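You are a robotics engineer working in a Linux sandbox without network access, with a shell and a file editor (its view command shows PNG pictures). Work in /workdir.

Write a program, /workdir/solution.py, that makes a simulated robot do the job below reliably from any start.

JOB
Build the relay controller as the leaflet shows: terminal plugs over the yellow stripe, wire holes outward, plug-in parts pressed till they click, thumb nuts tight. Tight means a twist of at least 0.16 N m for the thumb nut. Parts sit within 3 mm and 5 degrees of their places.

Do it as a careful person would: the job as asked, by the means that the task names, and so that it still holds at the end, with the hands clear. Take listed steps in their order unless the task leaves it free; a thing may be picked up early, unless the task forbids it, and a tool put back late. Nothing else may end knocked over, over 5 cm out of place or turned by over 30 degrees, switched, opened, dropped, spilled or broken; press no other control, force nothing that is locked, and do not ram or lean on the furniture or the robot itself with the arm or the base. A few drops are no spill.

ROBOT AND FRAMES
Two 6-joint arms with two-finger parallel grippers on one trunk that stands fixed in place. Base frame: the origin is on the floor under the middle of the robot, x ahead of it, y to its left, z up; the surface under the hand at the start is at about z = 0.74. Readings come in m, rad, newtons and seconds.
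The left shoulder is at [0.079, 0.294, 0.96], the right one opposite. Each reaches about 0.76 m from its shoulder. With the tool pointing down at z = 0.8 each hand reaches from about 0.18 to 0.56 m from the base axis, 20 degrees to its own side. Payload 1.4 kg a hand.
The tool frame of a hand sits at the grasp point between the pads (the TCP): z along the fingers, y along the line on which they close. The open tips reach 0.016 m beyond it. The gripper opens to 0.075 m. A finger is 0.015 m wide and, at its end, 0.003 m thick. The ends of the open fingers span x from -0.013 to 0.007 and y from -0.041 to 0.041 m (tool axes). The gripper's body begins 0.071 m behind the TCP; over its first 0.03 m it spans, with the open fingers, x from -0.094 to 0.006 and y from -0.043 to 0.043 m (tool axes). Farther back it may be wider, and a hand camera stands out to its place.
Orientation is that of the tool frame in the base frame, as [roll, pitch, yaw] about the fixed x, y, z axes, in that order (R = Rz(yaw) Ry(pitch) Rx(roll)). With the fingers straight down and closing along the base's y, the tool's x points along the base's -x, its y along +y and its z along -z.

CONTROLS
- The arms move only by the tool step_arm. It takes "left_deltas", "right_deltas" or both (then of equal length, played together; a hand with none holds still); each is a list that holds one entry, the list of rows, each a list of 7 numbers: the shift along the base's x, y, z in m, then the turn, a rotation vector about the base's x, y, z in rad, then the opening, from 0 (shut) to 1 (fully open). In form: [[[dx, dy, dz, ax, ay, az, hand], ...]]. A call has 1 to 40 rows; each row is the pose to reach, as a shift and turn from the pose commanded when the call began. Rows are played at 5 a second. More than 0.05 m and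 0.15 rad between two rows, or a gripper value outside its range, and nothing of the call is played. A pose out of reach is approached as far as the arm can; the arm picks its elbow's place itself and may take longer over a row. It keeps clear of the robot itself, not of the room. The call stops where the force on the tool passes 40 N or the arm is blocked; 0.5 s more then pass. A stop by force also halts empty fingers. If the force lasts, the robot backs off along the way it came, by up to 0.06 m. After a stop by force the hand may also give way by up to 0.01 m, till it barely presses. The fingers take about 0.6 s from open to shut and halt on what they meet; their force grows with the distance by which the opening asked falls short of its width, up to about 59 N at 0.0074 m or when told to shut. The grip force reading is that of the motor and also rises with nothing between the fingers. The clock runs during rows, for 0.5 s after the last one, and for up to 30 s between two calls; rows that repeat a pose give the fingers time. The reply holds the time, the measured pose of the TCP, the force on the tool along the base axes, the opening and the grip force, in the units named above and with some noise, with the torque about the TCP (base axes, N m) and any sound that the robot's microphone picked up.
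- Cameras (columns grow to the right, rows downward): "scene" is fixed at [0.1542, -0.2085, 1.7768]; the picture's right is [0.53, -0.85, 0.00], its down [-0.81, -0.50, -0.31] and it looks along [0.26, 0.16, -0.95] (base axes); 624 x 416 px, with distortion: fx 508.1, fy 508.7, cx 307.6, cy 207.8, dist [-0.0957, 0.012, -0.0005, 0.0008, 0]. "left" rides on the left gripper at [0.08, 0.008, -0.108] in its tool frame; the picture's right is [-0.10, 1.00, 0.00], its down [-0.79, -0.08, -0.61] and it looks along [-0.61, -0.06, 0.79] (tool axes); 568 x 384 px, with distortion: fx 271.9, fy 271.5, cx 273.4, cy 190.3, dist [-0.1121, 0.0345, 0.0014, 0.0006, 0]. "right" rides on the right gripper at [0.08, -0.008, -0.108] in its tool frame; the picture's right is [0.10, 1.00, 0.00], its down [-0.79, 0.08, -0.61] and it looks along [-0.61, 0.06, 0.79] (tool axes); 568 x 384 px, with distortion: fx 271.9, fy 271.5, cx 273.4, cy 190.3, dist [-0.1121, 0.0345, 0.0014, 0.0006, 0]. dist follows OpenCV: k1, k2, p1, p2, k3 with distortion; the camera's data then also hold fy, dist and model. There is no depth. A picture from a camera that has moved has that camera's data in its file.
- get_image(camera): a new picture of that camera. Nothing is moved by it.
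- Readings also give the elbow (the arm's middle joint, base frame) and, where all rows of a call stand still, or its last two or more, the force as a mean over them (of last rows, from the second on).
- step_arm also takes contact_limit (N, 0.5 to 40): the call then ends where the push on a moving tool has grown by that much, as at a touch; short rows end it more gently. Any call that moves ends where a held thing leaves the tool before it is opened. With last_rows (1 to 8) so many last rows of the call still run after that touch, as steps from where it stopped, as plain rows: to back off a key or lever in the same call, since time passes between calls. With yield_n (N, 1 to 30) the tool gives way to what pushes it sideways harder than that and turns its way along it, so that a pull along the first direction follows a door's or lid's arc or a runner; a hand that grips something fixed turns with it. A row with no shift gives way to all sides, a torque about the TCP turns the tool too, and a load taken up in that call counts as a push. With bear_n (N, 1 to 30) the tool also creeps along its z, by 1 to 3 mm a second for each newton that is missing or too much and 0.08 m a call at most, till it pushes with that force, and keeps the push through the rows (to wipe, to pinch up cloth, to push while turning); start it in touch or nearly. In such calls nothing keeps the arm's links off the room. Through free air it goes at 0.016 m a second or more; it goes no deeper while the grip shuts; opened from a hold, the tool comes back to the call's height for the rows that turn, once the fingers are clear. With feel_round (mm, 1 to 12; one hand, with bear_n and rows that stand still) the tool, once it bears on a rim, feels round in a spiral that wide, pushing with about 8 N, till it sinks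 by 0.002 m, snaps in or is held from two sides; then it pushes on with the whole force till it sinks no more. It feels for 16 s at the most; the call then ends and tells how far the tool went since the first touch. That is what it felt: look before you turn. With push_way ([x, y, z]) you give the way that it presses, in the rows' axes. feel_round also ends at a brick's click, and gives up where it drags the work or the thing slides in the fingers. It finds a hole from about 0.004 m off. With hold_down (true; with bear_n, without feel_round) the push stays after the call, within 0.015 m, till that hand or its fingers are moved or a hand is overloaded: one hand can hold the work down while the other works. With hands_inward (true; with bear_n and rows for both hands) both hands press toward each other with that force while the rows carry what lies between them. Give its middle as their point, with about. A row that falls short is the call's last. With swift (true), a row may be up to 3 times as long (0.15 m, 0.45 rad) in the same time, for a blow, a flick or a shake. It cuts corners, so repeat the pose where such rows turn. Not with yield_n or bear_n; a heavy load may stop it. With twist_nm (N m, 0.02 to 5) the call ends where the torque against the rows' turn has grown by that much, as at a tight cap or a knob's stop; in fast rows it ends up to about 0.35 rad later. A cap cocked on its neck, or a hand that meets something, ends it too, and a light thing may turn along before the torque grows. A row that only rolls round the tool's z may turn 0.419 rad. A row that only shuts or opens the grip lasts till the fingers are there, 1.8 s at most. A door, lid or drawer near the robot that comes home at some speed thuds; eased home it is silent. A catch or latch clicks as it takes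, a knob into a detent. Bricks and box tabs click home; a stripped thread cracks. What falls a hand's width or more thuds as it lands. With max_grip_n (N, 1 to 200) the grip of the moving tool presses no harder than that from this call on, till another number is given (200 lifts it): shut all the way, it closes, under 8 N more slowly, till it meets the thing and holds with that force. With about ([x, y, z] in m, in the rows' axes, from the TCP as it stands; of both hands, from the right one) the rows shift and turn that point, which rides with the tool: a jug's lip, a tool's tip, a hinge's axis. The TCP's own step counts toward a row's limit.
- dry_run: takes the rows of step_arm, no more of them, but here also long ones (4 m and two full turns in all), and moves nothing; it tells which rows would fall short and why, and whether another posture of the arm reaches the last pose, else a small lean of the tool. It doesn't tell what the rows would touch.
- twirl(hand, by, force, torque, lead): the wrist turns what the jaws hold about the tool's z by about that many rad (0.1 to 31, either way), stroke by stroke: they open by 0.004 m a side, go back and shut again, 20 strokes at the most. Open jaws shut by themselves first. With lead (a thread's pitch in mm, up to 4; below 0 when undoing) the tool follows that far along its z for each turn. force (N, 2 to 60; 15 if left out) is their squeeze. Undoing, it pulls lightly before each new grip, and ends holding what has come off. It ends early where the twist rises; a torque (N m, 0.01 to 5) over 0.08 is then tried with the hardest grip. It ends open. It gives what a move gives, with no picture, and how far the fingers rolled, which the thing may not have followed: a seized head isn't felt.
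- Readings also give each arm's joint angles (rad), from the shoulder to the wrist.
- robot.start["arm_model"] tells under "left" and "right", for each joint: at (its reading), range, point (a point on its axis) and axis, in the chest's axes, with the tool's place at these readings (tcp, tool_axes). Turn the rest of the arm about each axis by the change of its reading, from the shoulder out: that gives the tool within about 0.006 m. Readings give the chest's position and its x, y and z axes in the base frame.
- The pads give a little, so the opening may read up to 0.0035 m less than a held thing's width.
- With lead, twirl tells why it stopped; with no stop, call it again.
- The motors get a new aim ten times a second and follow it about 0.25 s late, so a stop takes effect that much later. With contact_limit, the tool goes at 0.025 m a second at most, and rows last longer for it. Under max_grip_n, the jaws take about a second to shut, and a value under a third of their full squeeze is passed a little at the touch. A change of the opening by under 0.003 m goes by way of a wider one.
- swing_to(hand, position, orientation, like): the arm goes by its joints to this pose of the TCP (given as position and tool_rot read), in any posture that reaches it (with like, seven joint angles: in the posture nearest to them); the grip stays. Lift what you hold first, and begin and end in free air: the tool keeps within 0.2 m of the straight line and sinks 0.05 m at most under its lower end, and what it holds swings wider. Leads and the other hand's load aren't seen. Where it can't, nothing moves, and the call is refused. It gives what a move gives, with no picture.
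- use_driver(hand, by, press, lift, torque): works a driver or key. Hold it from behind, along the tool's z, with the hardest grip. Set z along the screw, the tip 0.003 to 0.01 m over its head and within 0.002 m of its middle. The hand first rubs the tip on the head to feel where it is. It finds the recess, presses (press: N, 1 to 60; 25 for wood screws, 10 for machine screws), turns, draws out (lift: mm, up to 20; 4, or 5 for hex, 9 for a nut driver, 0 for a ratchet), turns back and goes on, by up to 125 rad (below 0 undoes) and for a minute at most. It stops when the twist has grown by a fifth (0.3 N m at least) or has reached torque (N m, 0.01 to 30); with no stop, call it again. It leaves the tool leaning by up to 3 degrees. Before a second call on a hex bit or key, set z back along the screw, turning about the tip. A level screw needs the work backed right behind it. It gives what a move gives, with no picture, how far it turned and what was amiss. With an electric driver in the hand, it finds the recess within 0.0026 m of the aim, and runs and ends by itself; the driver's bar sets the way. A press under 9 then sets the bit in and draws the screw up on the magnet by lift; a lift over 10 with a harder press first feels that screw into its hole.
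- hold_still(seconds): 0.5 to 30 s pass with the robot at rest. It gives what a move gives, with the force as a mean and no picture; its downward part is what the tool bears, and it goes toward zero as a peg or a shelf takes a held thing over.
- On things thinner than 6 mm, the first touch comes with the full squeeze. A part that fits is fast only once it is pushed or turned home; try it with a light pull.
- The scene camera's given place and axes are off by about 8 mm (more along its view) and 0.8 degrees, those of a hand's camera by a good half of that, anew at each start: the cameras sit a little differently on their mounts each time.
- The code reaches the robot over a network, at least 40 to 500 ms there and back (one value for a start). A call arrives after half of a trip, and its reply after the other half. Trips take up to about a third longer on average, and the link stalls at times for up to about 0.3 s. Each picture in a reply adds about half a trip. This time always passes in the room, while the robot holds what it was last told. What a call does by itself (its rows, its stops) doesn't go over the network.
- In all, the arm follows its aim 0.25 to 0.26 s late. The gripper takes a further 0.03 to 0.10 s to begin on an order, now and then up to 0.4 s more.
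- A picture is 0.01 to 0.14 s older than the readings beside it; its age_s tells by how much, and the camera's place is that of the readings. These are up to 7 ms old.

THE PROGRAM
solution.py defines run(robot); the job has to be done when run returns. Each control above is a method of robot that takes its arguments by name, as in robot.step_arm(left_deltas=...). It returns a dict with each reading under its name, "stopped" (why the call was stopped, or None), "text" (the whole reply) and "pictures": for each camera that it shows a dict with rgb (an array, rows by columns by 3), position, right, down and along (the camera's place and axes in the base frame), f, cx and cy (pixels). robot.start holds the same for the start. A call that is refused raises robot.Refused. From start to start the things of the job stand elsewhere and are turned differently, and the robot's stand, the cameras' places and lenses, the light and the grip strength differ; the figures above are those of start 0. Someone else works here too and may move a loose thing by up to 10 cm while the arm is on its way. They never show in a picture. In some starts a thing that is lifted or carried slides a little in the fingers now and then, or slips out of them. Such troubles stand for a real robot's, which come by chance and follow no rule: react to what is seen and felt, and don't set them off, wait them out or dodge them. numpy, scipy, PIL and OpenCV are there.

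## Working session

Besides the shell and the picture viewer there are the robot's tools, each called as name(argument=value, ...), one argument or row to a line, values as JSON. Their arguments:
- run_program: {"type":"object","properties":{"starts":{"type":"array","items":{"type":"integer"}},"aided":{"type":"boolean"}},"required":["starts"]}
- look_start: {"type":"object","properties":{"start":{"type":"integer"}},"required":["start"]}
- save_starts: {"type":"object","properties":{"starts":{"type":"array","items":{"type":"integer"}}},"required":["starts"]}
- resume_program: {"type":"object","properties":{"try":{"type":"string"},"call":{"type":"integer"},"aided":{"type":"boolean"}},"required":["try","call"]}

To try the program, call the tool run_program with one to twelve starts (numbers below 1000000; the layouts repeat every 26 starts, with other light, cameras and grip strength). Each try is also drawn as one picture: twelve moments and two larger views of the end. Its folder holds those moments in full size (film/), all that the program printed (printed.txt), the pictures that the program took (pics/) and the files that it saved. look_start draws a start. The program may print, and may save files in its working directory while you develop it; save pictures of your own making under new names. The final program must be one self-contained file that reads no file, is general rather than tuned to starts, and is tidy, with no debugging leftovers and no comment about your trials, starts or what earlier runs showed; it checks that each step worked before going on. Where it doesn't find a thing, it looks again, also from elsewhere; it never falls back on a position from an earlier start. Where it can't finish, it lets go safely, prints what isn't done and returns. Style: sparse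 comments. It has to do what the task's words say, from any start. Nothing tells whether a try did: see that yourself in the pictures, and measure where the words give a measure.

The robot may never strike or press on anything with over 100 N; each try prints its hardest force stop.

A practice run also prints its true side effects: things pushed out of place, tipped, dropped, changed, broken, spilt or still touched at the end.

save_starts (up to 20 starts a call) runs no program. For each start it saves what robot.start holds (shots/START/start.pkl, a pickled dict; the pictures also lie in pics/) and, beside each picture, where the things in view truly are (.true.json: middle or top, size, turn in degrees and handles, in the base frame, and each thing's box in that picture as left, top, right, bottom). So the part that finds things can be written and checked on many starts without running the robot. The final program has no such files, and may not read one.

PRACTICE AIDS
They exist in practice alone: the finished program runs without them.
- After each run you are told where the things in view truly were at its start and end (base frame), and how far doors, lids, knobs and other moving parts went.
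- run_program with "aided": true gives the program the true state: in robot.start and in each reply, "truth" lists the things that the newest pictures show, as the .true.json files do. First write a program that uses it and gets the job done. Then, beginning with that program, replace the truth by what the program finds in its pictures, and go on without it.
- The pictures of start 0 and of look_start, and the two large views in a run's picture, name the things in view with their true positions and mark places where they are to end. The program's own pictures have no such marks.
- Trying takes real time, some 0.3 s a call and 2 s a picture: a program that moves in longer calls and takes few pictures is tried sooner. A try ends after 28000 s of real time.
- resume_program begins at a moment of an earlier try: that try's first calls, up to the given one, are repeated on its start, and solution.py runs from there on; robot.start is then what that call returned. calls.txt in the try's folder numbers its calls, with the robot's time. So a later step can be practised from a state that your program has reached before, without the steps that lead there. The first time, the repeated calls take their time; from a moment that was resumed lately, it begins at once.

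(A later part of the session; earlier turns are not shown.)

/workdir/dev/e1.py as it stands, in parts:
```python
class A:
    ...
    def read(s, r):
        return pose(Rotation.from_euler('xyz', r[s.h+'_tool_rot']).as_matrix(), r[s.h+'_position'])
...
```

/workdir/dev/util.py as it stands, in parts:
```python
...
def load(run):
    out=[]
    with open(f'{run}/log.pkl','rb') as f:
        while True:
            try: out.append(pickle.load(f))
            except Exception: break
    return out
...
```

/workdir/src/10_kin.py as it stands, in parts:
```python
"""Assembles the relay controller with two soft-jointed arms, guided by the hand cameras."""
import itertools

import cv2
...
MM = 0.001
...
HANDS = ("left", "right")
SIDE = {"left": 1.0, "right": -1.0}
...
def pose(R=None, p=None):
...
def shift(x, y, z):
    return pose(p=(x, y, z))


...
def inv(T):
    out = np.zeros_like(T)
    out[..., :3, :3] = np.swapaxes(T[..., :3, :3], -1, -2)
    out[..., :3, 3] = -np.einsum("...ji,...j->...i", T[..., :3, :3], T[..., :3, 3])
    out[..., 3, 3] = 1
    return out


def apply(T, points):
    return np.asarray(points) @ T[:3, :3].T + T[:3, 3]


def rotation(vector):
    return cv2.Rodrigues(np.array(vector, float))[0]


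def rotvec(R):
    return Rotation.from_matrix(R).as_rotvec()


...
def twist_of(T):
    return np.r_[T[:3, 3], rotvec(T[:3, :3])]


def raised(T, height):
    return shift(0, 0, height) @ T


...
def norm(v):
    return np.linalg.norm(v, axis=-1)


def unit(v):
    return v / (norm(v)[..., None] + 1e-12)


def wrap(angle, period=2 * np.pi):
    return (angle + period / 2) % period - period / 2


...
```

View /workdir/v/a.png

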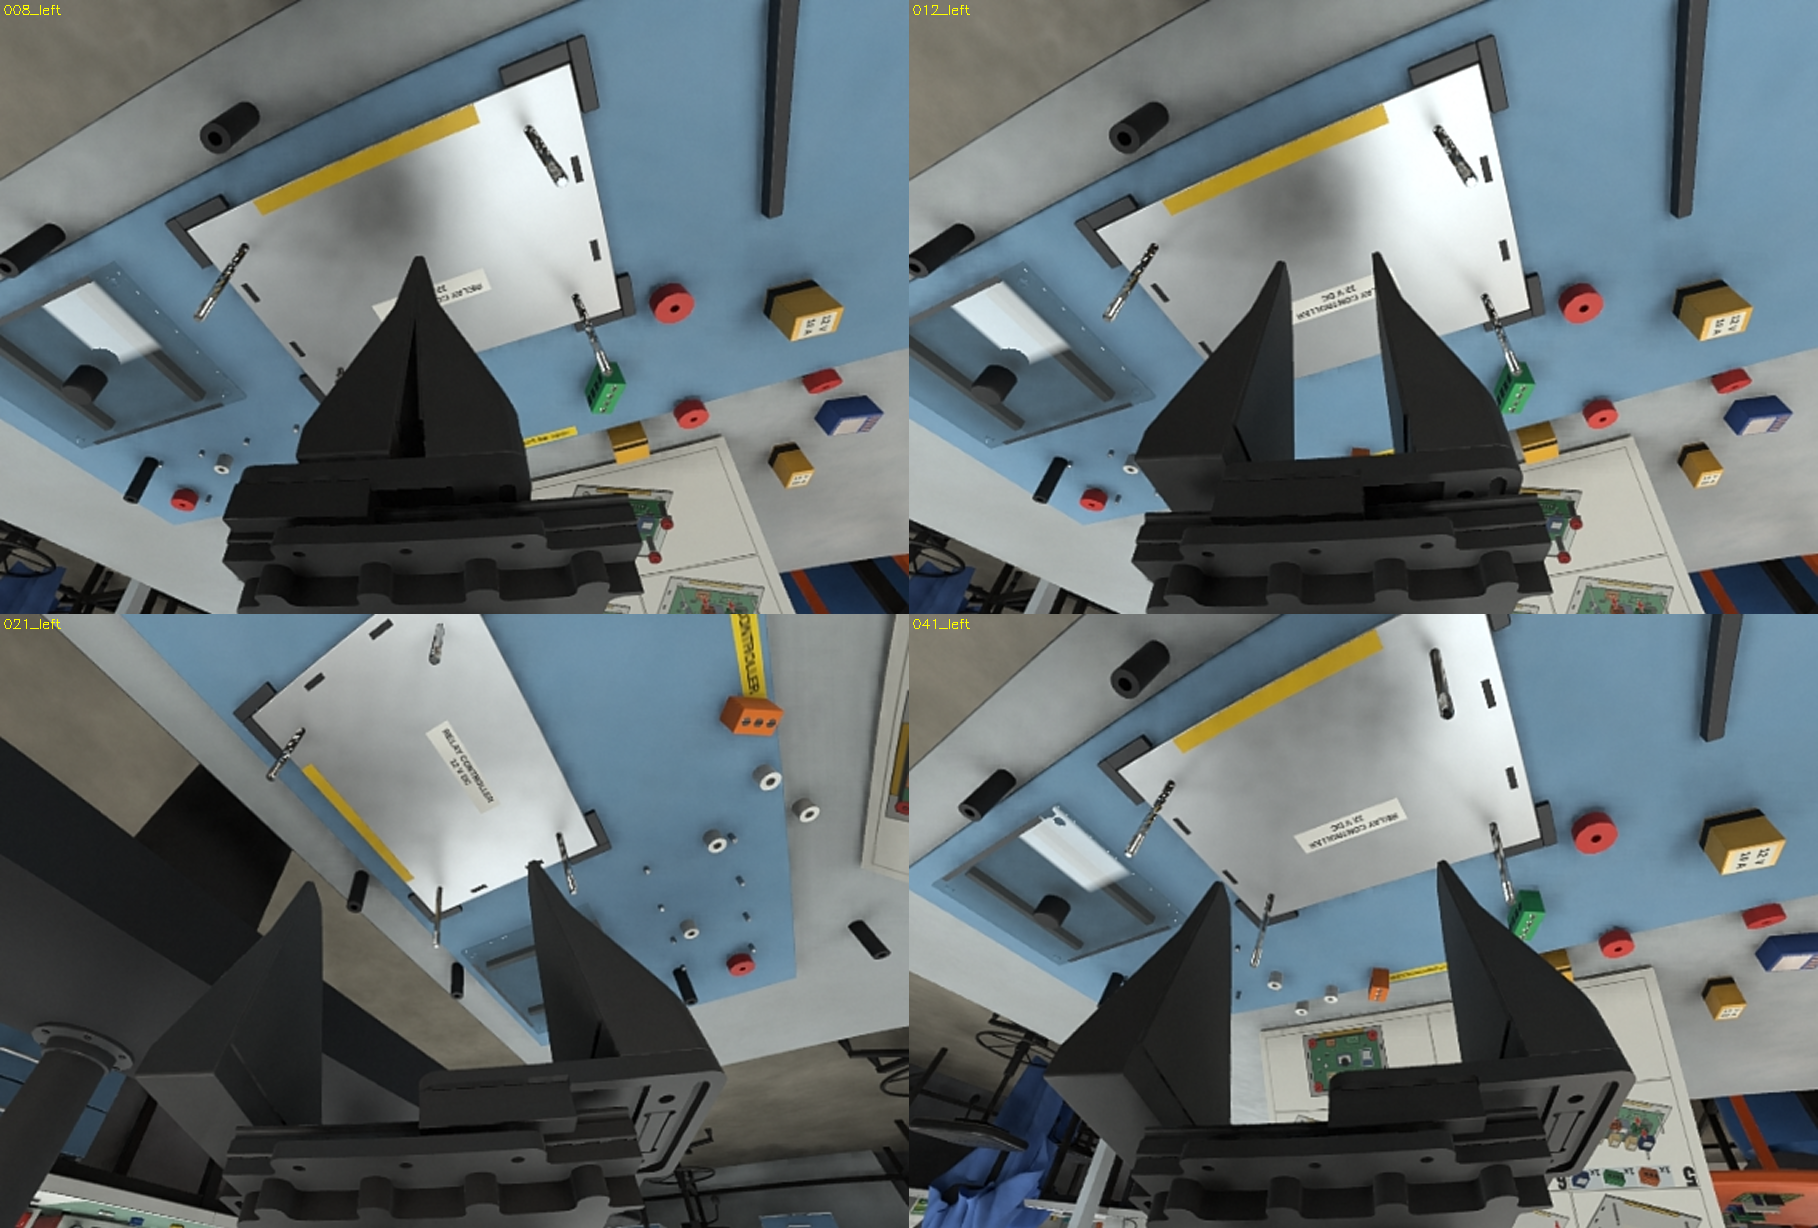

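```bash
cd /workdir; cat > t2.py <<'EOF'
exec(open('src/10_kin.py').read())
from dev.util import *
run='runs/004_start26';L=load(run)
r=[r for n,k,r in L if n=='get_image'][0]; c=r['pictures']['scene']; im=rgb(run,r)
T=pose(np.c_[c['right'],c['down'],c['along']],c['position'])
K=np.array([[c['f'],0,c['cx']],[0,c['fy'],c['cy']],[0,0,1]])
ys=np.arange(0.45,-0.45,-0.0005); xs=np.arange(0.65,0.2,-0.0005)
Y,X=np.meshgrid(ys,xs); P=np.c_[X.ravel(),Y.ravel(),np.full(X.size,0.75)]
uv=cv2.projectPoints(apply(inv(T),P),np.zeros(3),np.zeros(3),K,c['dist'])[0].reshape(*X.shape,2).astype(np.float32)
o=cv2.remap(im,uv,None,cv2.INTER_CUBIC)[:,:,::-1].copy()
cv2.imwrite('v/a.png',o)
EOF
python3 t2.py
```

```text
(no output)
```

View /workdir/v/a.png

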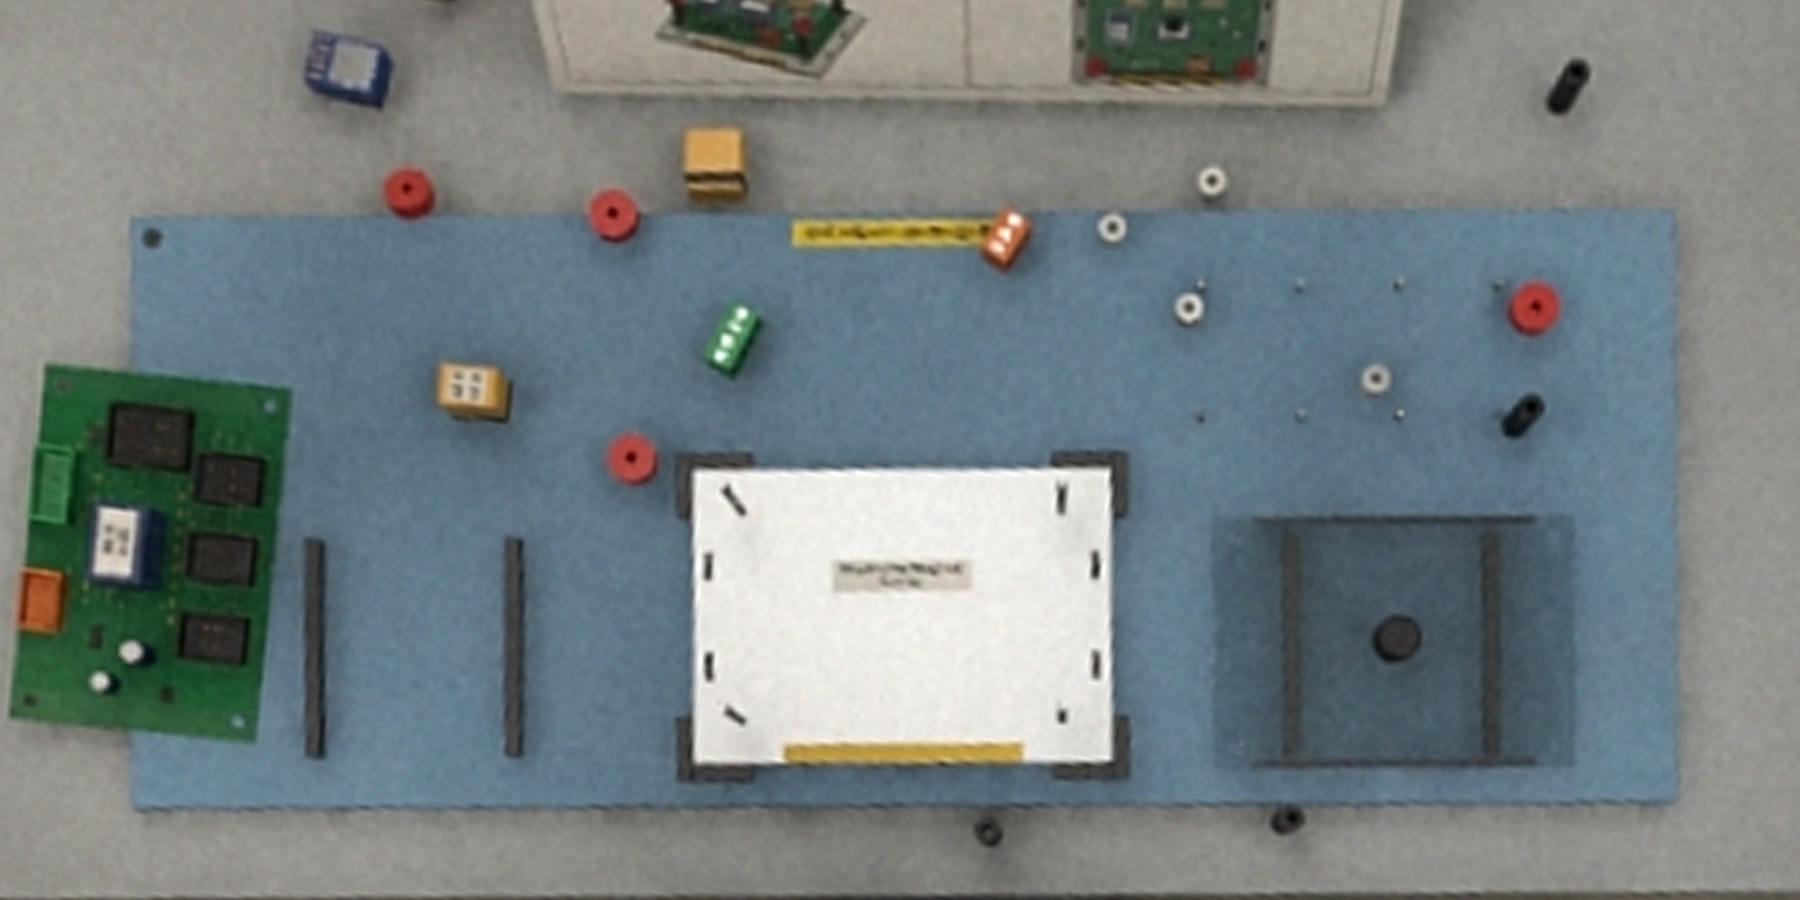

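```bash
cd /workdir; cat > src/20_vision.py <<'EOF'

# ---------------------------------------------------------------- colours

MAT_RGB = np.array([0.43, 0.59, 0.73], np.float32)
# Soft bounds of hue (degrees), saturation and value, once the picture is balanced on the mat.
COLOURS = {
    "mat": ((192, 199, 213, 219), (0.16, 0.27, 0.55, 0.68), (0.25, 0.42, 9, 10)),
    "pale": (None, (-1, 0, 0.17, 0.3), (0.27, 0.42, 9, 10)),
    "white": (None, (-1, 0, 0.15, 0.3), (0.55, 0.72, 9, 10)),
    "dark": (None, (-1, 0, 0.5, 0.85), (-1, 0, 0.36, 0.55)),
    "red": ((-28, -15, 6, 12), (0.3, 0.45, 1, 2), (0.12, 0.22, 9, 10)),
    "orange": ((8, 14, 27, 33), (0.25, 0.42, 1, 2), (0.14, 0.25, 9, 10)),
    "amber": ((28, 34, 54, 66), (0.18, 0.34, 1, 2), (0.16, 0.28, 9, 10)),
    "green": ((85, 110, 160, 178), (0.1, 0.24, 1, 2), (0.08, 0.16, 9, 10)),
    "navy": ((211, 218, 240, 258), (0.3, 0.45, 1, 2), (0.1, 0.2, 9, 10)),
    "any": (None, (-2, -1, 2, 3), (-2, -1, 9, 10)),
}
COLOUR_NAMES = list(COLOURS)


def likeness(hsv, colour):
    hue, sat, val = COLOURS[colour]
    band = (0, 1, 1, 0)
    out = np.interp(hsv[..., 1], sat, band) * np.interp(hsv[..., 2], val, band)
    if hue:
        out *= np.interp(wrap(hsv[..., 0] - hue[1], 360) + hue[1], hue, band)
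    return out


def to_hsv(rgb):
    flat = np.ascontiguousarray(rgb, np.float32).reshape(1, -1, 3)
    return cv2.cvtColor(flat, cv2.COLOR_RGB2HSV).reshape(rgb.shape) if flat.size else rgb


def likeness_each(hsv, colour_ids):
    out = np.zeros(hsv.shape[:-1])
    for c in np.unique(colour_ids):
        out[colour_ids == c] = likeness(hsv[colour_ids == c], COLOUR_NAMES[c])
    return out


# ---------------------------------------------------------------- shapes

def box(xs, ys, zs, colour, outside="any", weight=1.0):
    """A block between bounds in mm; a single number stands for that far to both sides."""
    bounds = np.array([(-b, b) if np.isscalar(b) else sorted(b) for b in (xs, ys, zs)], float) * MM
    return dict(middle=bounds.mean(1), half=np.diff(bounds)[:, 0] / 2, axis=-1,
                colour=colour, outside=outside, weight=weight)


def rod(a, b, radius, span, colour, outside="any", weight=1.0, axis=2):
    bounds = [(a - radius, a + radius), (b - radius, b + radius)]
    bounds.insert(axis, span)
    return dict(box(*bounds, colour, outside, weight), axis=axis)


class Shape:
    """Blocks and rods with sample points along their edges; flat ones are markings."""

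    def __init__(self, solids, spacing):
        self.middle, self.half, self.axis, self.weight = (
            np.array([s[key] for s in solids]) for key in ("middle", "half", "axis", "weight"))
        self.colour, self.outside = (
            np.array([COLOUR_NAMES.index(s[key]) for s in solids]) for key in ("colour", "outside"))
        self.thick = self.half.min(1) > 0
        self.low, self.high = (self.middle - self.half).min(0), (self.middle + self.half).max(0)
        rows = [(i, *row) for i in range(len(solids)) if self.weight[i] > 0 for row in self.edge_rows(i, spacing * MM)]
        self.owner, self.at, self.along, self.side_a, self.side_b, self.curved = map(np.array, zip(*rows))

    def facing(self, i):
        k = np.argmin(self.half[i])
        return np.eye(3)[k] * (1 if k == 2 or self.middle[i, k] > 0 else -1)

    def edge_rows(self, i, spacing):
        half, axis, eye = self.half[i], self.axis[i], np.eye(3)

        def stations(k):
            n = max(1, round(2 * half[k] / spacing))
            return (2 * np.arange(n) + 1) / n - 1 if half[k] > 0 else []

        def ends(k):
            return (-1, 1) if half[k] > 0 else (self.facing(i)[k],)

        if axis < 0:
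            for k in range(3):
                a, b = (k + 1) % 3, (k + 2) % 3
                for t, sa, sb in itertools.product(stations(k), ends(a), ends(b)):
                    yield t * eye[k] + sa * eye[a] + sb * eye[b], eye[k], sa * eye[a], sb * eye[b], 0
            return
        a, b = eye[(axis + 1) % 3], eye[(axis + 2) % 3]
        n = max(8, round(2 * np.pi * (half @ a) / spacing))
        for angle, end in itertools.product(np.arange(n) * 2 * np.pi / n, ends(axis)):
            out = np.cos(angle) * a + np.sin(angle) * b
            yield out + end * eye[axis], np.cross(eye[axis], out), end * eye[axis], out, 0
        for t, side in itertools.product(stations(axis), (-1, 1)):
            yield t * eye[axis], eye[axis], a, a, side

    def entry(self, eye, rays, grow=0.0):
        """For each ray and solid, the share of the ray after which it enters; inf for a miss."""
        middle, half, axis = self.middle[self.thick], self.half[self.thick] + grow, self.axis[self.thick]
        origin, way = (eye - middle) / half, rays[:, None] / half + 1e-12
        t1, t2 = (-1 - origin) / way, (1 - origin) / way
        near, far = np.minimum(t1, t2).max(-1), np.maximum(t1, t2).min(-1)
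        for i in np.flatnonzero(axis >= 0):
            o, w = np.delete(origin[i], axis[i]), np.delete(way[:, i], axis[i], 1)
            a, b = (w * w).sum(1), w @ o
            root = np.sqrt(np.maximum(b * b - a * (o @ o - 1), 0))
            near[:, i], far[:, i] = np.maximum(near[:, i], (-b - root) / a), np.minimum(far[:, i], (root - b) / a)
        return np.where((near < far) & (far > 0), near, np.inf)

    def hides(self, eye, points, grow=0.0):
        rays = points - eye
        return self.entry(eye, rays, grow).min(1) < 1 - (0.0007 + 2 * grow) / norm(rays)

    def edges(self, eye):
        """The visible edge samples: solid, place in it, direction, outward side, whether on its outline."""
        at, a, b = self.at.copy(), self.side_a.copy(), self.side_b.copy()
        middle, half = self.middle[self.owner], self.half[self.owner]
        c = self.curved != 0
        a[c] = b[c] = unit(np.cross(self.along[c], eye - middle[c])) * self.curved[c, None]
        at[c] += a[c]
        view = unit(eye - middle - at * half)
        cos_a, cos_b = (a * view).sum(1), (b * view).sum(1)
        flat = ~self.thick[self.owner]
        face = np.where((np.abs(a) * half).sum(1) == 0, cos_a, cos_b)
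        seen = np.where(flat, face > 0.2, c | (np.maximum(cos_a, cos_b) > 0.05))
        outline = flat | c | (np.minimum(cos_a, cos_b) <= 0)
        seen &= outline | (np.minimum(cos_a, cos_b) > 0.15)
        out = (a + b) * (half > 0)
        k = np.flatnonzero(seen)
        k = k[~self.hides(eye, (middle + at * half)[k])]
        return self.owner[k], at[k], self.along[k], out[k], outline[k]


# ---------------------------------------------------------------- pictures

class Shot:
    """A picture with its camera's pose; blocked marks the pixels that show the gripper."""

    def __init__(self, picture):
        self.raw = picture["rgb"]
        self.gain = np.full(3, 1 / 255, np.float32)
        self.focal = np.array([picture["f"], picture.get("fy", picture["f"])])
        self.centre = np.array([picture["cx"], picture["cy"]])
        self.dist = np.array(picture.get("dist", np.zeros(5)), float)
        axes = np.column_stack([picture["right"], picture["down"], picture["along"]])
        self.T = pose(Rotation.from_matrix(axes).as_matrix(), picture["position"])
        self.blocked = np.zeros(self.raw.shape[:2], bool)

    @property
    def eye(self):
        return self.T[:3, 3]

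    def pixels(self, local):
        xy = local[..., :2] / np.maximum(local[..., 2:], 1e-3)
        r2 = np.minimum((xy ** 2).sum(-1, keepdims=True), 4)
        k1, k2, p1, p2, k3 = self.dist
        skew = 2 * xy * (xy @ [p2, p1])[..., None] + r2 * [p2, p1]
        return (xy * (1 + r2 * (k1 + r2 * (k2 + r2 * k3))) + np.clip(skew, -1, 1)) * self.focal + self.centre

    def project(self, points):
        return self.pixels(apply(inv(self.T), points))

    def rays(self, uv):
        K = np.array([[self.focal[0], 0, self.centre[0]], [0, self.focal[1], self.centre[1]], [0, 0, 1]])
        xy = cv2.undistortPoints(np.reshape(uv, (-1, 1, 2)).astype(float), K, self.dist)[:, 0]
        return unit(np.c_[xy, np.ones(len(xy))]) @ self.T[:3, :3].T

    def on_level(self, uv, z):
        rays = self.rays(uv)
        return self.eye + rays * ((z - self.eye[2]) / np.minimum(rays[:, 2:], -1e-3))

    def shows(self, uv, border=3):
        h, w = self.blocked.shape
        u, v = np.rint(uv[..., 0]).astype(int), np.rint(uv[..., 1]).astype(int)
        inside = (u >= border) & (u < w - border) & (v >= border) & (v < h - border)
        return inside & ~self.blocked[v.clip(0, h - 1), u.clip(0, w - 1)]

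    def colours(self, uv):
        grid = np.float32(uv).reshape(len(uv), -1, 2)
        found = cv2.remap(self.raw, grid, None, cv2.INTER_LINEAR, borderMode=cv2.BORDER_REPLICATE)
        return found.reshape(uv.shape[:-1] + (3,)) * self.gain

    def hsv(self):
        return to_hsv(cv2.GaussianBlur(self.raw, (0, 0), 0.6) * self.gain)

    def balance(self, points=None):
        """Scales the colours so that the mat gets its known colour; False if too little of it shows."""
        if points is None:
            rgb = self.raw[::4, ::4].reshape(-1, 3).astype(np.float32)
        else:
            uv = self.project(points)
            rgb = (self.colours(uv) / self.gain)[self.shows(uv)]
        hue, sat, val = to_hsv(rgb).T
        blue = (abs(hue - 208) < 22) & (sat > 0.22) & (sat < 0.65) & (val > 50)
        if blue.sum() < 25:
            return False
        self.gain = MAT_RGB / np.median(rgb[blue], 0)
        return True


class Matches:
    """Edge samples of a shape, each paired with the edge that the picture shows across it."""

    def __init__(self, shot, shape, T, reach, others=()):
        self.shot = shot
        owner, at, along, out, outline = shape.edges(apply(inv(T), shot.eye))
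        points = shape.middle[owner] + at * shape.half[owner]
        world = apply(T, points)
        uv = shot.project(world)
        tangent = unit(shot.project(world + 1e-4 * along @ T[:3, :3].T) - uv)
        normal = tangent[:, ::-1] * [1, -1]
        normal *= np.sign(((shot.project(world + 1e-4 * out @ T[:3, :3].T) - uv) * normal).sum(1))[:, None]
        keep = shot.shows(uv)
        for other, T_other in others:
            back = inv(T_other)
            keep[keep] = ~other.hides(apply(back, shot.eye), apply(back, world[keep]), 0.0007)
        self.owner, self.at, self.points, self.normal, self.outline, uv, tangent = (
            a[keep] for a in (owner, at, points, normal, outline, uv, tangent))
        self.worth = shape.weight[self.owner] * np.where(self.outline, 1, 0.5)
        self.target, self.weight = uv, np.zeros(len(uv))
        if len(uv):
            self.search(shape, uv, tangent, reach)

    def search(self, shape, uv, tangent, reach):
        steps = np.arange(-np.ceil(reach) - 3, np.ceil(reach) + 4)
        line = uv[:, None] + steps[:, None] * self.normal[:, None]
        rgb = sum(self.shot.colours(line + t * tangent[:, None]) for t in (-1, 0, 1)) / 3
        slope = norm(rgb[:, 2:] - rgb[:, :-2])
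        before, here, after = slope[:, 1:-3], slope[:, 2:-2], slope[:, 3:-1]
        hsv = to_hsv(rgb)
        inner = likeness_each(hsv, shape.colour[self.owner])
        outer = likeness_each(hsv, np.where(self.outline, shape.outside[self.owner], shape.colour[self.owner]))
        fit = np.maximum(inner[:, 1:-5], inner[:, 2:-4]) * np.maximum(outer[:, 5:-1], outer[:, 6:])
        fit *= 1 - 0.5 * inner[:, 6:] * self.outline[:, None]
        contrast = here / (0.15 + rgb[:, 3:-3].max(-1))
        quality = fit * contrast ** 2 / (contrast ** 2 + 0.01) * (here >= before) * (here > after)
        quality *= self.shot.shows(line[:, 3:-3])
        best = np.argmax(quality * np.exp(-0.7 * (steps[3:-3] / reach) ** 2), 1)
        k = np.arange(len(uv)), best
        offset = steps[3:-3][best] + 0.5 * (after[k] - before[k]) / np.maximum(2 * here[k] - after[k] - before[k], 1e-6)
        self.weight = np.where(quality[k] > 0.1, np.minimum(1.5 * quality[k], 1), 0) * self.worth
        self.target = uv + np.where(self.weight > 0, offset, 0)[:, None] * self.normal

    def misses(self, T, camera=None):
        local = apply(inv(self.shot.T if camera is None else camera) @ T, self.points)
        return ((self.shot.pixels(local) - self.target) * self.normal).sum(1)

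    def slopes(self, T, about, camera=None):
        """How the misses grow as the shape shifts and turns about a point, in base axes."""
        back = inv(self.shot.T if camera is None else camera)
        world = apply(T, self.points)
        local = apply(back, world)
        moved = self.shot.pixels(local[:, None] + 1e-5 * back[:3, :3].T) - self.shot.pixels(local)[:, None]
        grad = (moved * self.normal[:, None]).sum(-1) / 1e-5
        return np.c_[grad, np.cross(world - about, grad)]

    def support(self, T, camera=None):
        return (self.weight * np.exp(-0.5 * self.misses(T, camera) ** 2)).sum()


def robust(misses, scale):
    return 1 / (1 + (misses / scale) ** 2) ** 2


def fit_camera(shot, scenery, reaches, spread, others=()):
    """Fits the camera's pose to shapes at known poses; gives it with its information matrix and the share matched."""
    camera = shot.T
    prior = np.diag(1 / np.repeat(spread, 3) ** 2)
    for reach in reaches:
        view = shot_at(shot, camera)
        found = [(Matches(view, shape, T, reach, [*others, *(o for o in scenery if o[0] is not shape)]), T)
                 for shape, T in scenery]
        for _ in range(4):
            J = -np.vstack([m.slopes(T, camera[:3, 3], camera) for m, T in found])
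            misses = np.concatenate([m.misses(T, camera) for m, T in found])
            w = np.concatenate([m.weight for m, _ in found]) * robust(misses, 0.5 + 0.35 * reach)
            info = J.T @ (J * w[:, None])
            pull = J.T @ (w * misses)
            camera = moved_by(camera, -np.linalg.solve(info + prior, pull + prior @ offset_of(camera, shot.T)))
    matched = sum(m.support(T, camera) for m, T in found)
    return camera, info, matched / (sum(m.worth.sum() for m, _ in found) + 5)


def shot_at(shot, camera):
    view = copy.copy(shot)
    view.T = camera
    return view

EOF
python3 - <<'EOF'
s=open('/workdir/src/10_kin.py').read()
s=s.replace("import itertools\n","import copy\nimport itertools\n")
s=s.replace("def raised(",'''def offset_of(T, origin):
    """The shift and turn, in base axes, that lead from origin to T."""
    turned = rotvec(T[..., :3, :3] @ np.swapaxes(origin[..., :3, :3], -1, -2))
    return np.concatenate([T[..., :3, 3] - origin[..., :3, 3], turned], -1)


def moved_by(T, offset):
    return pose(rotation(offset[3:]) @ T[:3, :3], T[:3, 3] + offset[:3])


def raised(''')
open('/workdir/src/10_kin.py','w').write(s)
EOF
cat > dev/fix.py <<'EOF'
exec(open('src/10_kin.py').read()); exec(open('src/20_vision.py').read())
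from dev.util import *
def rd(r,h): return pose(Rotation.from_euler('xyz', r[h+'_tool_rot']).as_matrix(), r[h+'_position'])
def jq(r,h):
    a=np.array(r[h+'_joint angles']);S=SIDE[h]
    return np.array([-S*a[0],a[1],a[3]-np.pi/2,a[4],S*(a[5]-np.pi/2),-S*a[6]])
G=dict(mx0=-95,mx1=200,my=385,px=75,py=105,pz=3,sx0=-74,sx1=-65,sy=60,ly=97,lx=25,lw=2.5,ll=7,stx=52.5,sty=80,stz=66,sr=2.5,
 bx=82,by=113,bix=76,biy=106,blx=50,bly=75,bz=6,rx0=-70,rx1=40,rw=4,rz=8,r1=190,r2=290,r3=-200,r4=-300,kx0=184,kx1=197,ky=55)
def fixture(g):
    g=type('g',(),g); z=(g.pz,g.pz)
    S=[box((g.mx0,g.mx1),g.my,(-8,0),'mat','pale',0.3),box(g.px,g.py,(0,g.pz),'pale','mat',0.5),box((g.sx0,g.sx1),g.sy,z,'amber'),box((g.kx0,g.kx1),g.ky,(0,0),'amber')]
    for a,b in itertools.product((-1,1),(-1,1)):
        S+=[box((a*g.lx-g.ll,a*g.lx+g.ll),(b*g.ly-g.lw,b*g.ly+g.lw),z,'dark','pale'),rod(a*g.stx,b*g.sty,g.sr,(g.pz,g.stz),'any',weight=0.3),
            box((a*g.bix,a*g.bx),(b*g.bly,b*g.by),(0,g.bz),'dark'),box((a*g.blx,a*g.bx),(b*g.biy,b*g.by),(0,g.bz),'dark')]
    for y in (g.r1,g.r2,g.r3,g.r4): S.append(box((g.rx0,g.rx1),(y-g.rw,y+g.rw),(0,g.rz),'dark','mat'))
    return S
def draw(shot,items,sc=2,crop=None):
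    im=cv2.resize(np.clip(shot.raw*shot.gain*255,0,255).astype(np.uint8)[:,:,::-1],None,fx=sc,fy=sc,interpolation=cv2.INTER_CUBIC)
    for shape,T in items:
        m=Matches(shot,shape,T,2); uv=shot.project(apply(T,m.points)); e=m.misses(T)
        for p,w,ee in zip(uv,m.weight,e): cv2.circle(im,tuple(np.int32(((p+.5)*sc-.5)*16)),16,(0,255,0) if w>0 and abs(ee)<1 else (255,0,255),-1,cv2.LINE_AA,4)
    return im
def shots(run):
    L=load(run); out=[]; cmd={}
    for n,kw,r in L:
        if n=='note':
            if kw=='cmd': cmd[r[0]]=r[1]
        elif 'left_position' in r: last=r
        elif n=='get_image' and kw['camera']!='scene':
            h=kw['camera']; s=Shot(dict(r['pictures'][h],rgb=rgb(run,r))); s.hand=h; s.tool=rd(last,h); s.jq=jq(last,h); s.given=s.T; s.width=last[h+'_grip_width']; s.file=r['file']; s.cmd=cmd.get(h); s.reply=last
            s.balance(); out.append(s)
    for h in HANDS:
        op=[s for s in out if s.hand==h and s.width>0.07]
        if not op: continue
        v=np.percentile([(s.raw*s.gain).max(-1) for s in op[:40]],80,axis=0)<0.45
        v=cv2.dilate(v.astype(np.uint8),np.ones((9,9)))>0
        for s in out:
            if s.hand==h:
                s.blocked=v.copy()
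                if s.width<0.07: s.blocked[145:,170:400]=True
    return out
EOF
cat > t3.py <<'EOF'
exec(open('dev/fix.py').read())
import time
F=Shape(fixture(G),5); TF=shift(.342,0,.748); print(len(F.at))
res={}
for st in (0,26,52,78):
  S=shots(f'runs/004_start{st}')
  for h in HANDS:
    corr=np.eye(4); sc=[]
    for s in [s for s in S if s.hand==h]:
        t=time.time()
        s.T=s.given@corr
        T,info,share=fit_camera(s,[(F,TF)],(30,20,10,5,3,2),(0.02,0.1)); s.T=T
        if share>0.4: corr=inv(s.given)@T
        sc.append(share); res[st,s.file]=(T,share)
    print(st,h,np.round(sc,2),twist_of(corr),time.time()-t)
  if st==26: cv2.imwrite('v/a.png',np.hstack([draw(S[i],[(F,TF)],1.7) for i in (4,15)]))
pickle.dump(res,open('v/res.pkl','wb'))
EOF
python3 t3.py
```

```text
2158
0 left [0.47 0.47 0.47 0.46 0.46 0.59 0.54 0.57 0.49 0.45 0.45 0.48 0.52 0.5  0.53 0.44 0.45 0.45 0.43 0.44 0.44 0.44 0.44 0.44 0.45 0.44 0.44 0.45 0.44 0.44 0.44 0.51 0.48
 0.5  0.54 0.5  0.54 0.52 0.55] [ 0.0107  0.001  -0.0035  0.0058 -0.0179 -0.02  ] 0.04862499237060547
0 right [0.53 0.54 0.54 0.53 0.5  0.58 0.54 0.53 0.57 0.56 0.62 0.63 0.58 0.53 0.53 0.55 0.58 0.55 0.56 0.56 0.57 0.56 0.56 0.56 0.56 0.56 0.57 0.57 0.57 0.56 0.54 0.53 0.54
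 0.53 0.53 0.49 0.53 0.57 0.57] [ 0.0074 -0.0035  0.0119 -0.0173 -0.0427  0.0352] 0.05325937271118164
26 left [0.5  0.49 0.49 0.5  0.46 0.62 0.57 0.59 0.52 0.49 0.5  0.5  0.55 0.55 0.57 0.43 0.48 0.47 0.47 0.47 0.46 0.47 0.47 0.48 0.48 0.48 0.47 0.47 0.47 0.46 0.46 0.53 0.51
 0.51 0.58 0.53 0.55 0.53 0.58] [ 0.0127  0.0011 -0.0064  0.0061 -0.0101 -0.0123] 0.05580472946166992
26 right [0.54 0.54 0.54 0.54 0.53 0.61 0.54 0.56 0.61 0.58 0.65 0.64 0.59 0.57 0.55 0.58 0.58 0.58 0.59 0.59 0.58 0.59 0.58 0.58 0.58 0.58 0.59 0.58 0.58 0.58 0.56 0.57 0.53
 0.53 0.55 0.47 0.51 0.58 0.58] [ 0.0046 -0.0058  0.0061 -0.0244 -0.0353  0.0269] 0.05385947227478027
52 left [0.44 0.44 0.44 0.43 0.45 0.56 0.53 0.57 0.44 0.4  0.4  0.46 0.48 0.46 0.46 0.4  0.42 0.42 0.4  0.42 0.41 0.42 0.42 0.42 0.42 0.42 0.42 0.41 0.42 0.42 0.41 0.48 0.43
 0.45 0.5  0.48 0.5  0.5  0.54] [ 0.0131  0.0079 -0.0015  0.0035 -0.0102 -0.019 ] 0.05781960487365723
52 right [0.55 0.55 0.54 0.54 0.52 0.61 0.56 0.56 0.59 0.57 0.65 0.65 0.57 0.57 0.57 0.58 0.59 0.56 0.57 0.58 0.58 0.58 0.58 0.58 0.56 0.57 0.57 0.57 0.56 0.57 0.57 0.55 0.56
 0.54 0.56 0.48 0.54 0.63 0.52] [ 0.0004 -0.0053 -0.0014 -0.0278 -0.0377  0.0355] 0.05276823043823242
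78 left [0.45 0.45 0.45 0.45 0.45 0.57 0.5  0.55 0.47 0.44 0.43 0.46 0.51 0.5  0.54 0.41 0.43 0.48 0.47 0.49 0.49 0.48 0.45 0.49 0.45 0.48 0.44 0.48 0.49 0.49 0.42 0.51 0.47
 0.52 0.52 0.49 0.51 0.5  0.53] [ 0.01    0.0029  0.0045  0.001  -0.023  -0.0202] 0.04974532127380371
78 right [0.54 0.56 0.55 0.55 0.51 0.6  0.55 0.56 0.63 0.59 0.67 0.64 0.6  0.56 0.54 0.57 0.58 0.57 0.59 0.57 0.56 0.57 0.58 0.57 0.57 0.57 0.57 0.56 0.58 0.58 0.55 0.56 0.54
 0.55 0.55 0.49 0.54 0.59 0.58] [ 0.0081 -0.005   0.0105 -0.0199 -0.0467  0.0266] 0.05707383155822754
```

View /workdir/v/a.png

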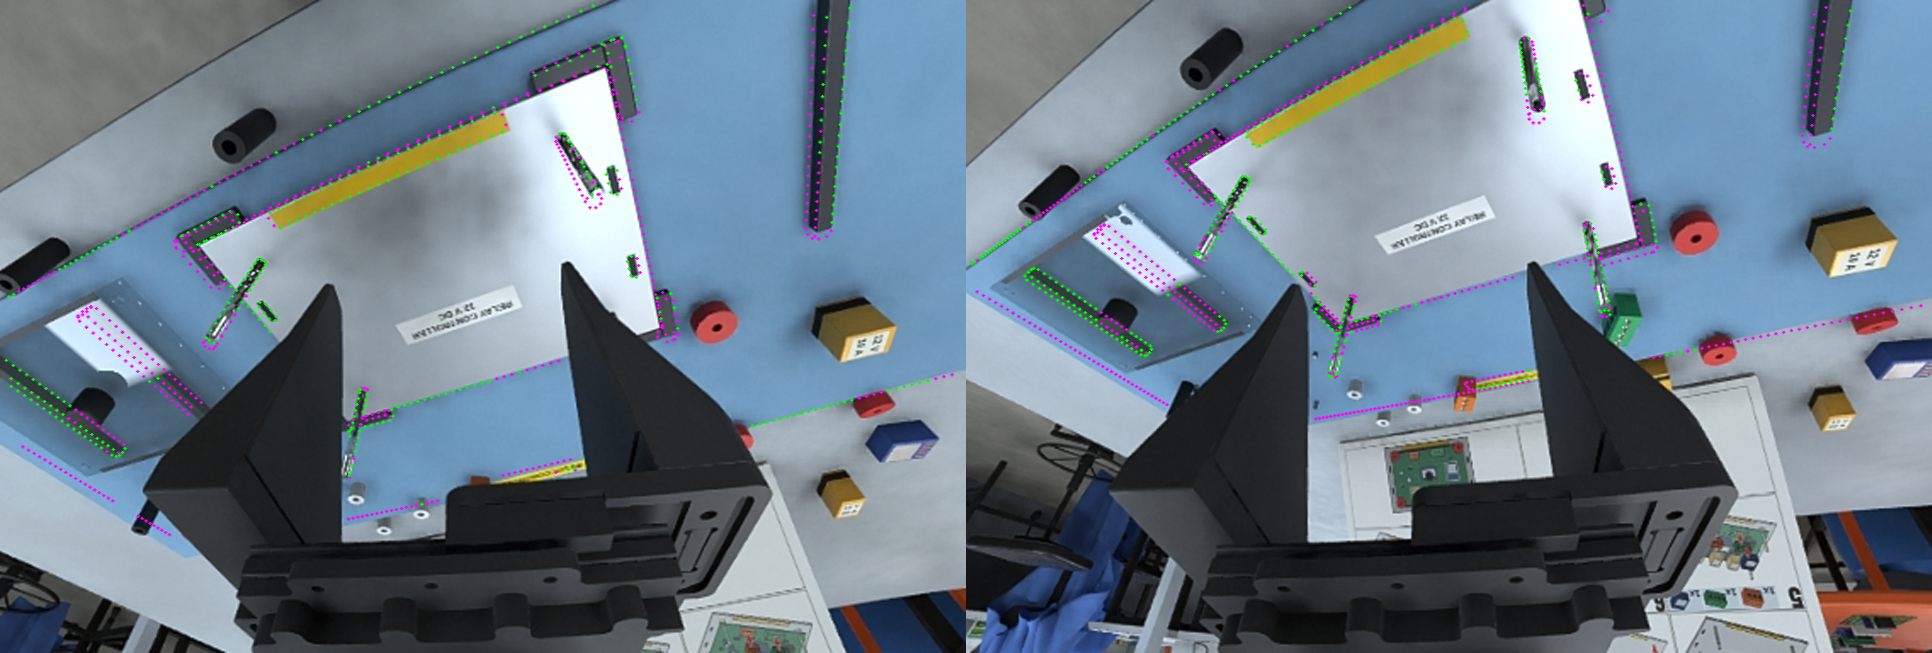

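```bash
cd /workdir; cat >> dev/fix.py <<'EOF'
def bundle(fn,g,fixed,views,reaches,spacing=4,prior=0.3,others=()):
    """views: [shot,T] with T (shape pose) refined per view"""
    g=dict(g); free=[k for k in g if k not in fixed]
    for reach in reaches:
        sol=fn(g); sh=Shape(sol,spacing)
        D=[]
        for k in free:
            s2=fn(dict(g,**{k:g[k]+1e-3})); D.append([(np.array([s['middle'] for s in s2])-sh.middle)*1e3,(np.array([s['half'] for s in s2])-sh.half)*1e3])
        D=np.array(D); H=np.eye(len(free))*prior; b=np.zeros(len(free)); keep=[]; tot=[0,0,0]
        for v in views:
            s,T=v[:2]; m=Matches(s,sh,T,reach,v[2] if len(v)>2 else ()); e=m.misses(T); w=m.weight*robust(e,0.5+0.35*reach); Jc=m.slopes(T,T[:3,3])
            dP=D[:,0][:,m.owner]+D[:,1][:,m.owner]*m.at
            Jg=np.einsum('pni,ni->np',dP@T[:3,:3].T,Jc[:,:3])
            Hc=np.linalg.inv(Jc.T@(Jc*w[:,None])+np.diag([1e4]*3+[1e2]*3)); X=Jg.T@(Jc*w[:,None]); bc=Jc.T@(w*e)
            H+=Jg.T@(Jg*w[:,None])-X@Hc@X.T; b+=Jg.T@(w*e)-X@Hc@bc; keep.append((Hc,X,bc)); tot[0]+=m.support(T); tot[1]+=m.worth.sum(); tot[2]+=np.median(abs(e[w>0])) if (w>0).any() else 0
        d=-np.linalg.solve(H,b)
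        for k,x in zip(free,d): g[k]+=x
        for v,(Hc,X,bc) in zip(views,keep): v[1]=moved_by(v[1],-Hc@(bc+X.T@d))
    sd=np.sqrt(np.diag(np.linalg.inv(H)))
    print('share %.2f med %.2f'%(tot[0]/tot[1],tot[2]/len(views)),', '.join(f'{k}={g[k]:.2f}'+(f'(±{x:.1f})' if x>0.15 else '') for k,x in zip(free,sd)))
    return g
EOF
cat > t3.py <<'EOF'
exec(open('dev/fix.py').read())
res=pickle.load(open('v/res.pkl','rb')); TF=shift(.342,0,.748)
for st in (0,26,52,78):
  S=shots(f'runs/004_start{st}'); V=[]
  for i,s in enumerate(S):
    s.T=res[st,s.file][0]
    if i%39>3 and not 18<=i%39<30: V.append([s,TF.copy()])
  g=bundle(fixture,G,['sty','stx','sr'][:1],V,(6,5,4,4,3,3,2,2,2,1.5,1.5))
EOF
python3 t3.py
```

```text
share 0.75 med 0.15 mx0=-94.65, mx1=203.45(±0.2), my=387.54(±0.3), px=73.25, py=104.33, pz=4.81, sx0=-73.52, sx1=-64.13, sy=59.89, ly=97.00, lx=25.00, lw=1.87, ll=6.87, stx=52.53, stz=66.90(±0.2), sr=2.14, bx=82.46, by=113.49, bix=73.62, biy=104.95, blx=50.27, bly=75.27, bz=4.12, rx0=-69.50, rx1=39.64, rw=3.85, rz=6.84, r1=195.33, r2=295.50(±0.2), r3=-195.23, r4=-295.22(±0.2), kx0=188.06(±0.2), kx1=197.40(±0.2), ky=55.17(±0.3)
share 0.76 med 0.13 mx0=-93.87, mx1=203.50(±0.2), my=387.78(±0.3), px=73.21, py=104.24, pz=4.73, sx0=-73.45, sx1=-64.02, sy=59.97, ly=96.98, lx=25.01, lw=1.96, ll=6.97, stx=52.54, stz=66.70(±0.2), sr=2.20, bx=82.46, by=113.47, bix=73.57, biy=104.89, blx=50.23, bly=75.18, bz=4.23, rx0=-69.66, rx1=39.67, rw=3.85, rz=7.08, r1=195.15, r2=295.19(±0.2), r3=-195.07, r4=-295.00(±0.2), kx0=187.79, kx1=199.04(±0.2), ky=54.98(±0.2)
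share 0.72 med 0.17 mx0=-94.33, mx1=203.56(±0.2), my=387.89(±0.3), px=73.23, py=104.33, pz=4.87, sx0=-73.49, sx1=-64.11, sy=59.89, ly=96.99, lx=24.98, lw=1.91, ll=6.91, stx=52.53, stz=66.96(±0.2), sr=2.13, bx=82.45, by=113.47, bix=73.60, biy=105.14, blx=50.27, bly=75.29, bz=4.22, rx0=-69.58, rx1=39.65, rw=3.83, rz=6.95, r1=195.26, r2=295.37(±0.2), r3=-195.20, r4=-295.05(±0.2), kx0=189.59(±0.2), kx1=197.11(±0.2), ky=55.17(±0.4)
share 0.74 med 0.15 mx0=-94.26, mx1=203.52(±0.2), my=387.61(±0.3), px=73.24, py=104.32, pz=4.86, sx0=-73.51, sx1=-64.13, sy=59.90, ly=96.99, lx=25.00, lw=1.89, ll=6.90, stx=52.52, stz=67.07(±0.2), sr=2.15, bx=82.46, by=113.48, bix=73.63, biy=105.10, blx=50.28, bly=75.26, bz=4.20, rx0=-69.56, rx1=39.69, rw=3.83, rz=6.91, r1=195.32, r2=295.48(±0.2), r3=-195.23, r4=-295.15(±0.2), kx0=187.94(±0.2), kx1=199.25(±0.2), ky=55.04(±0.2)
```

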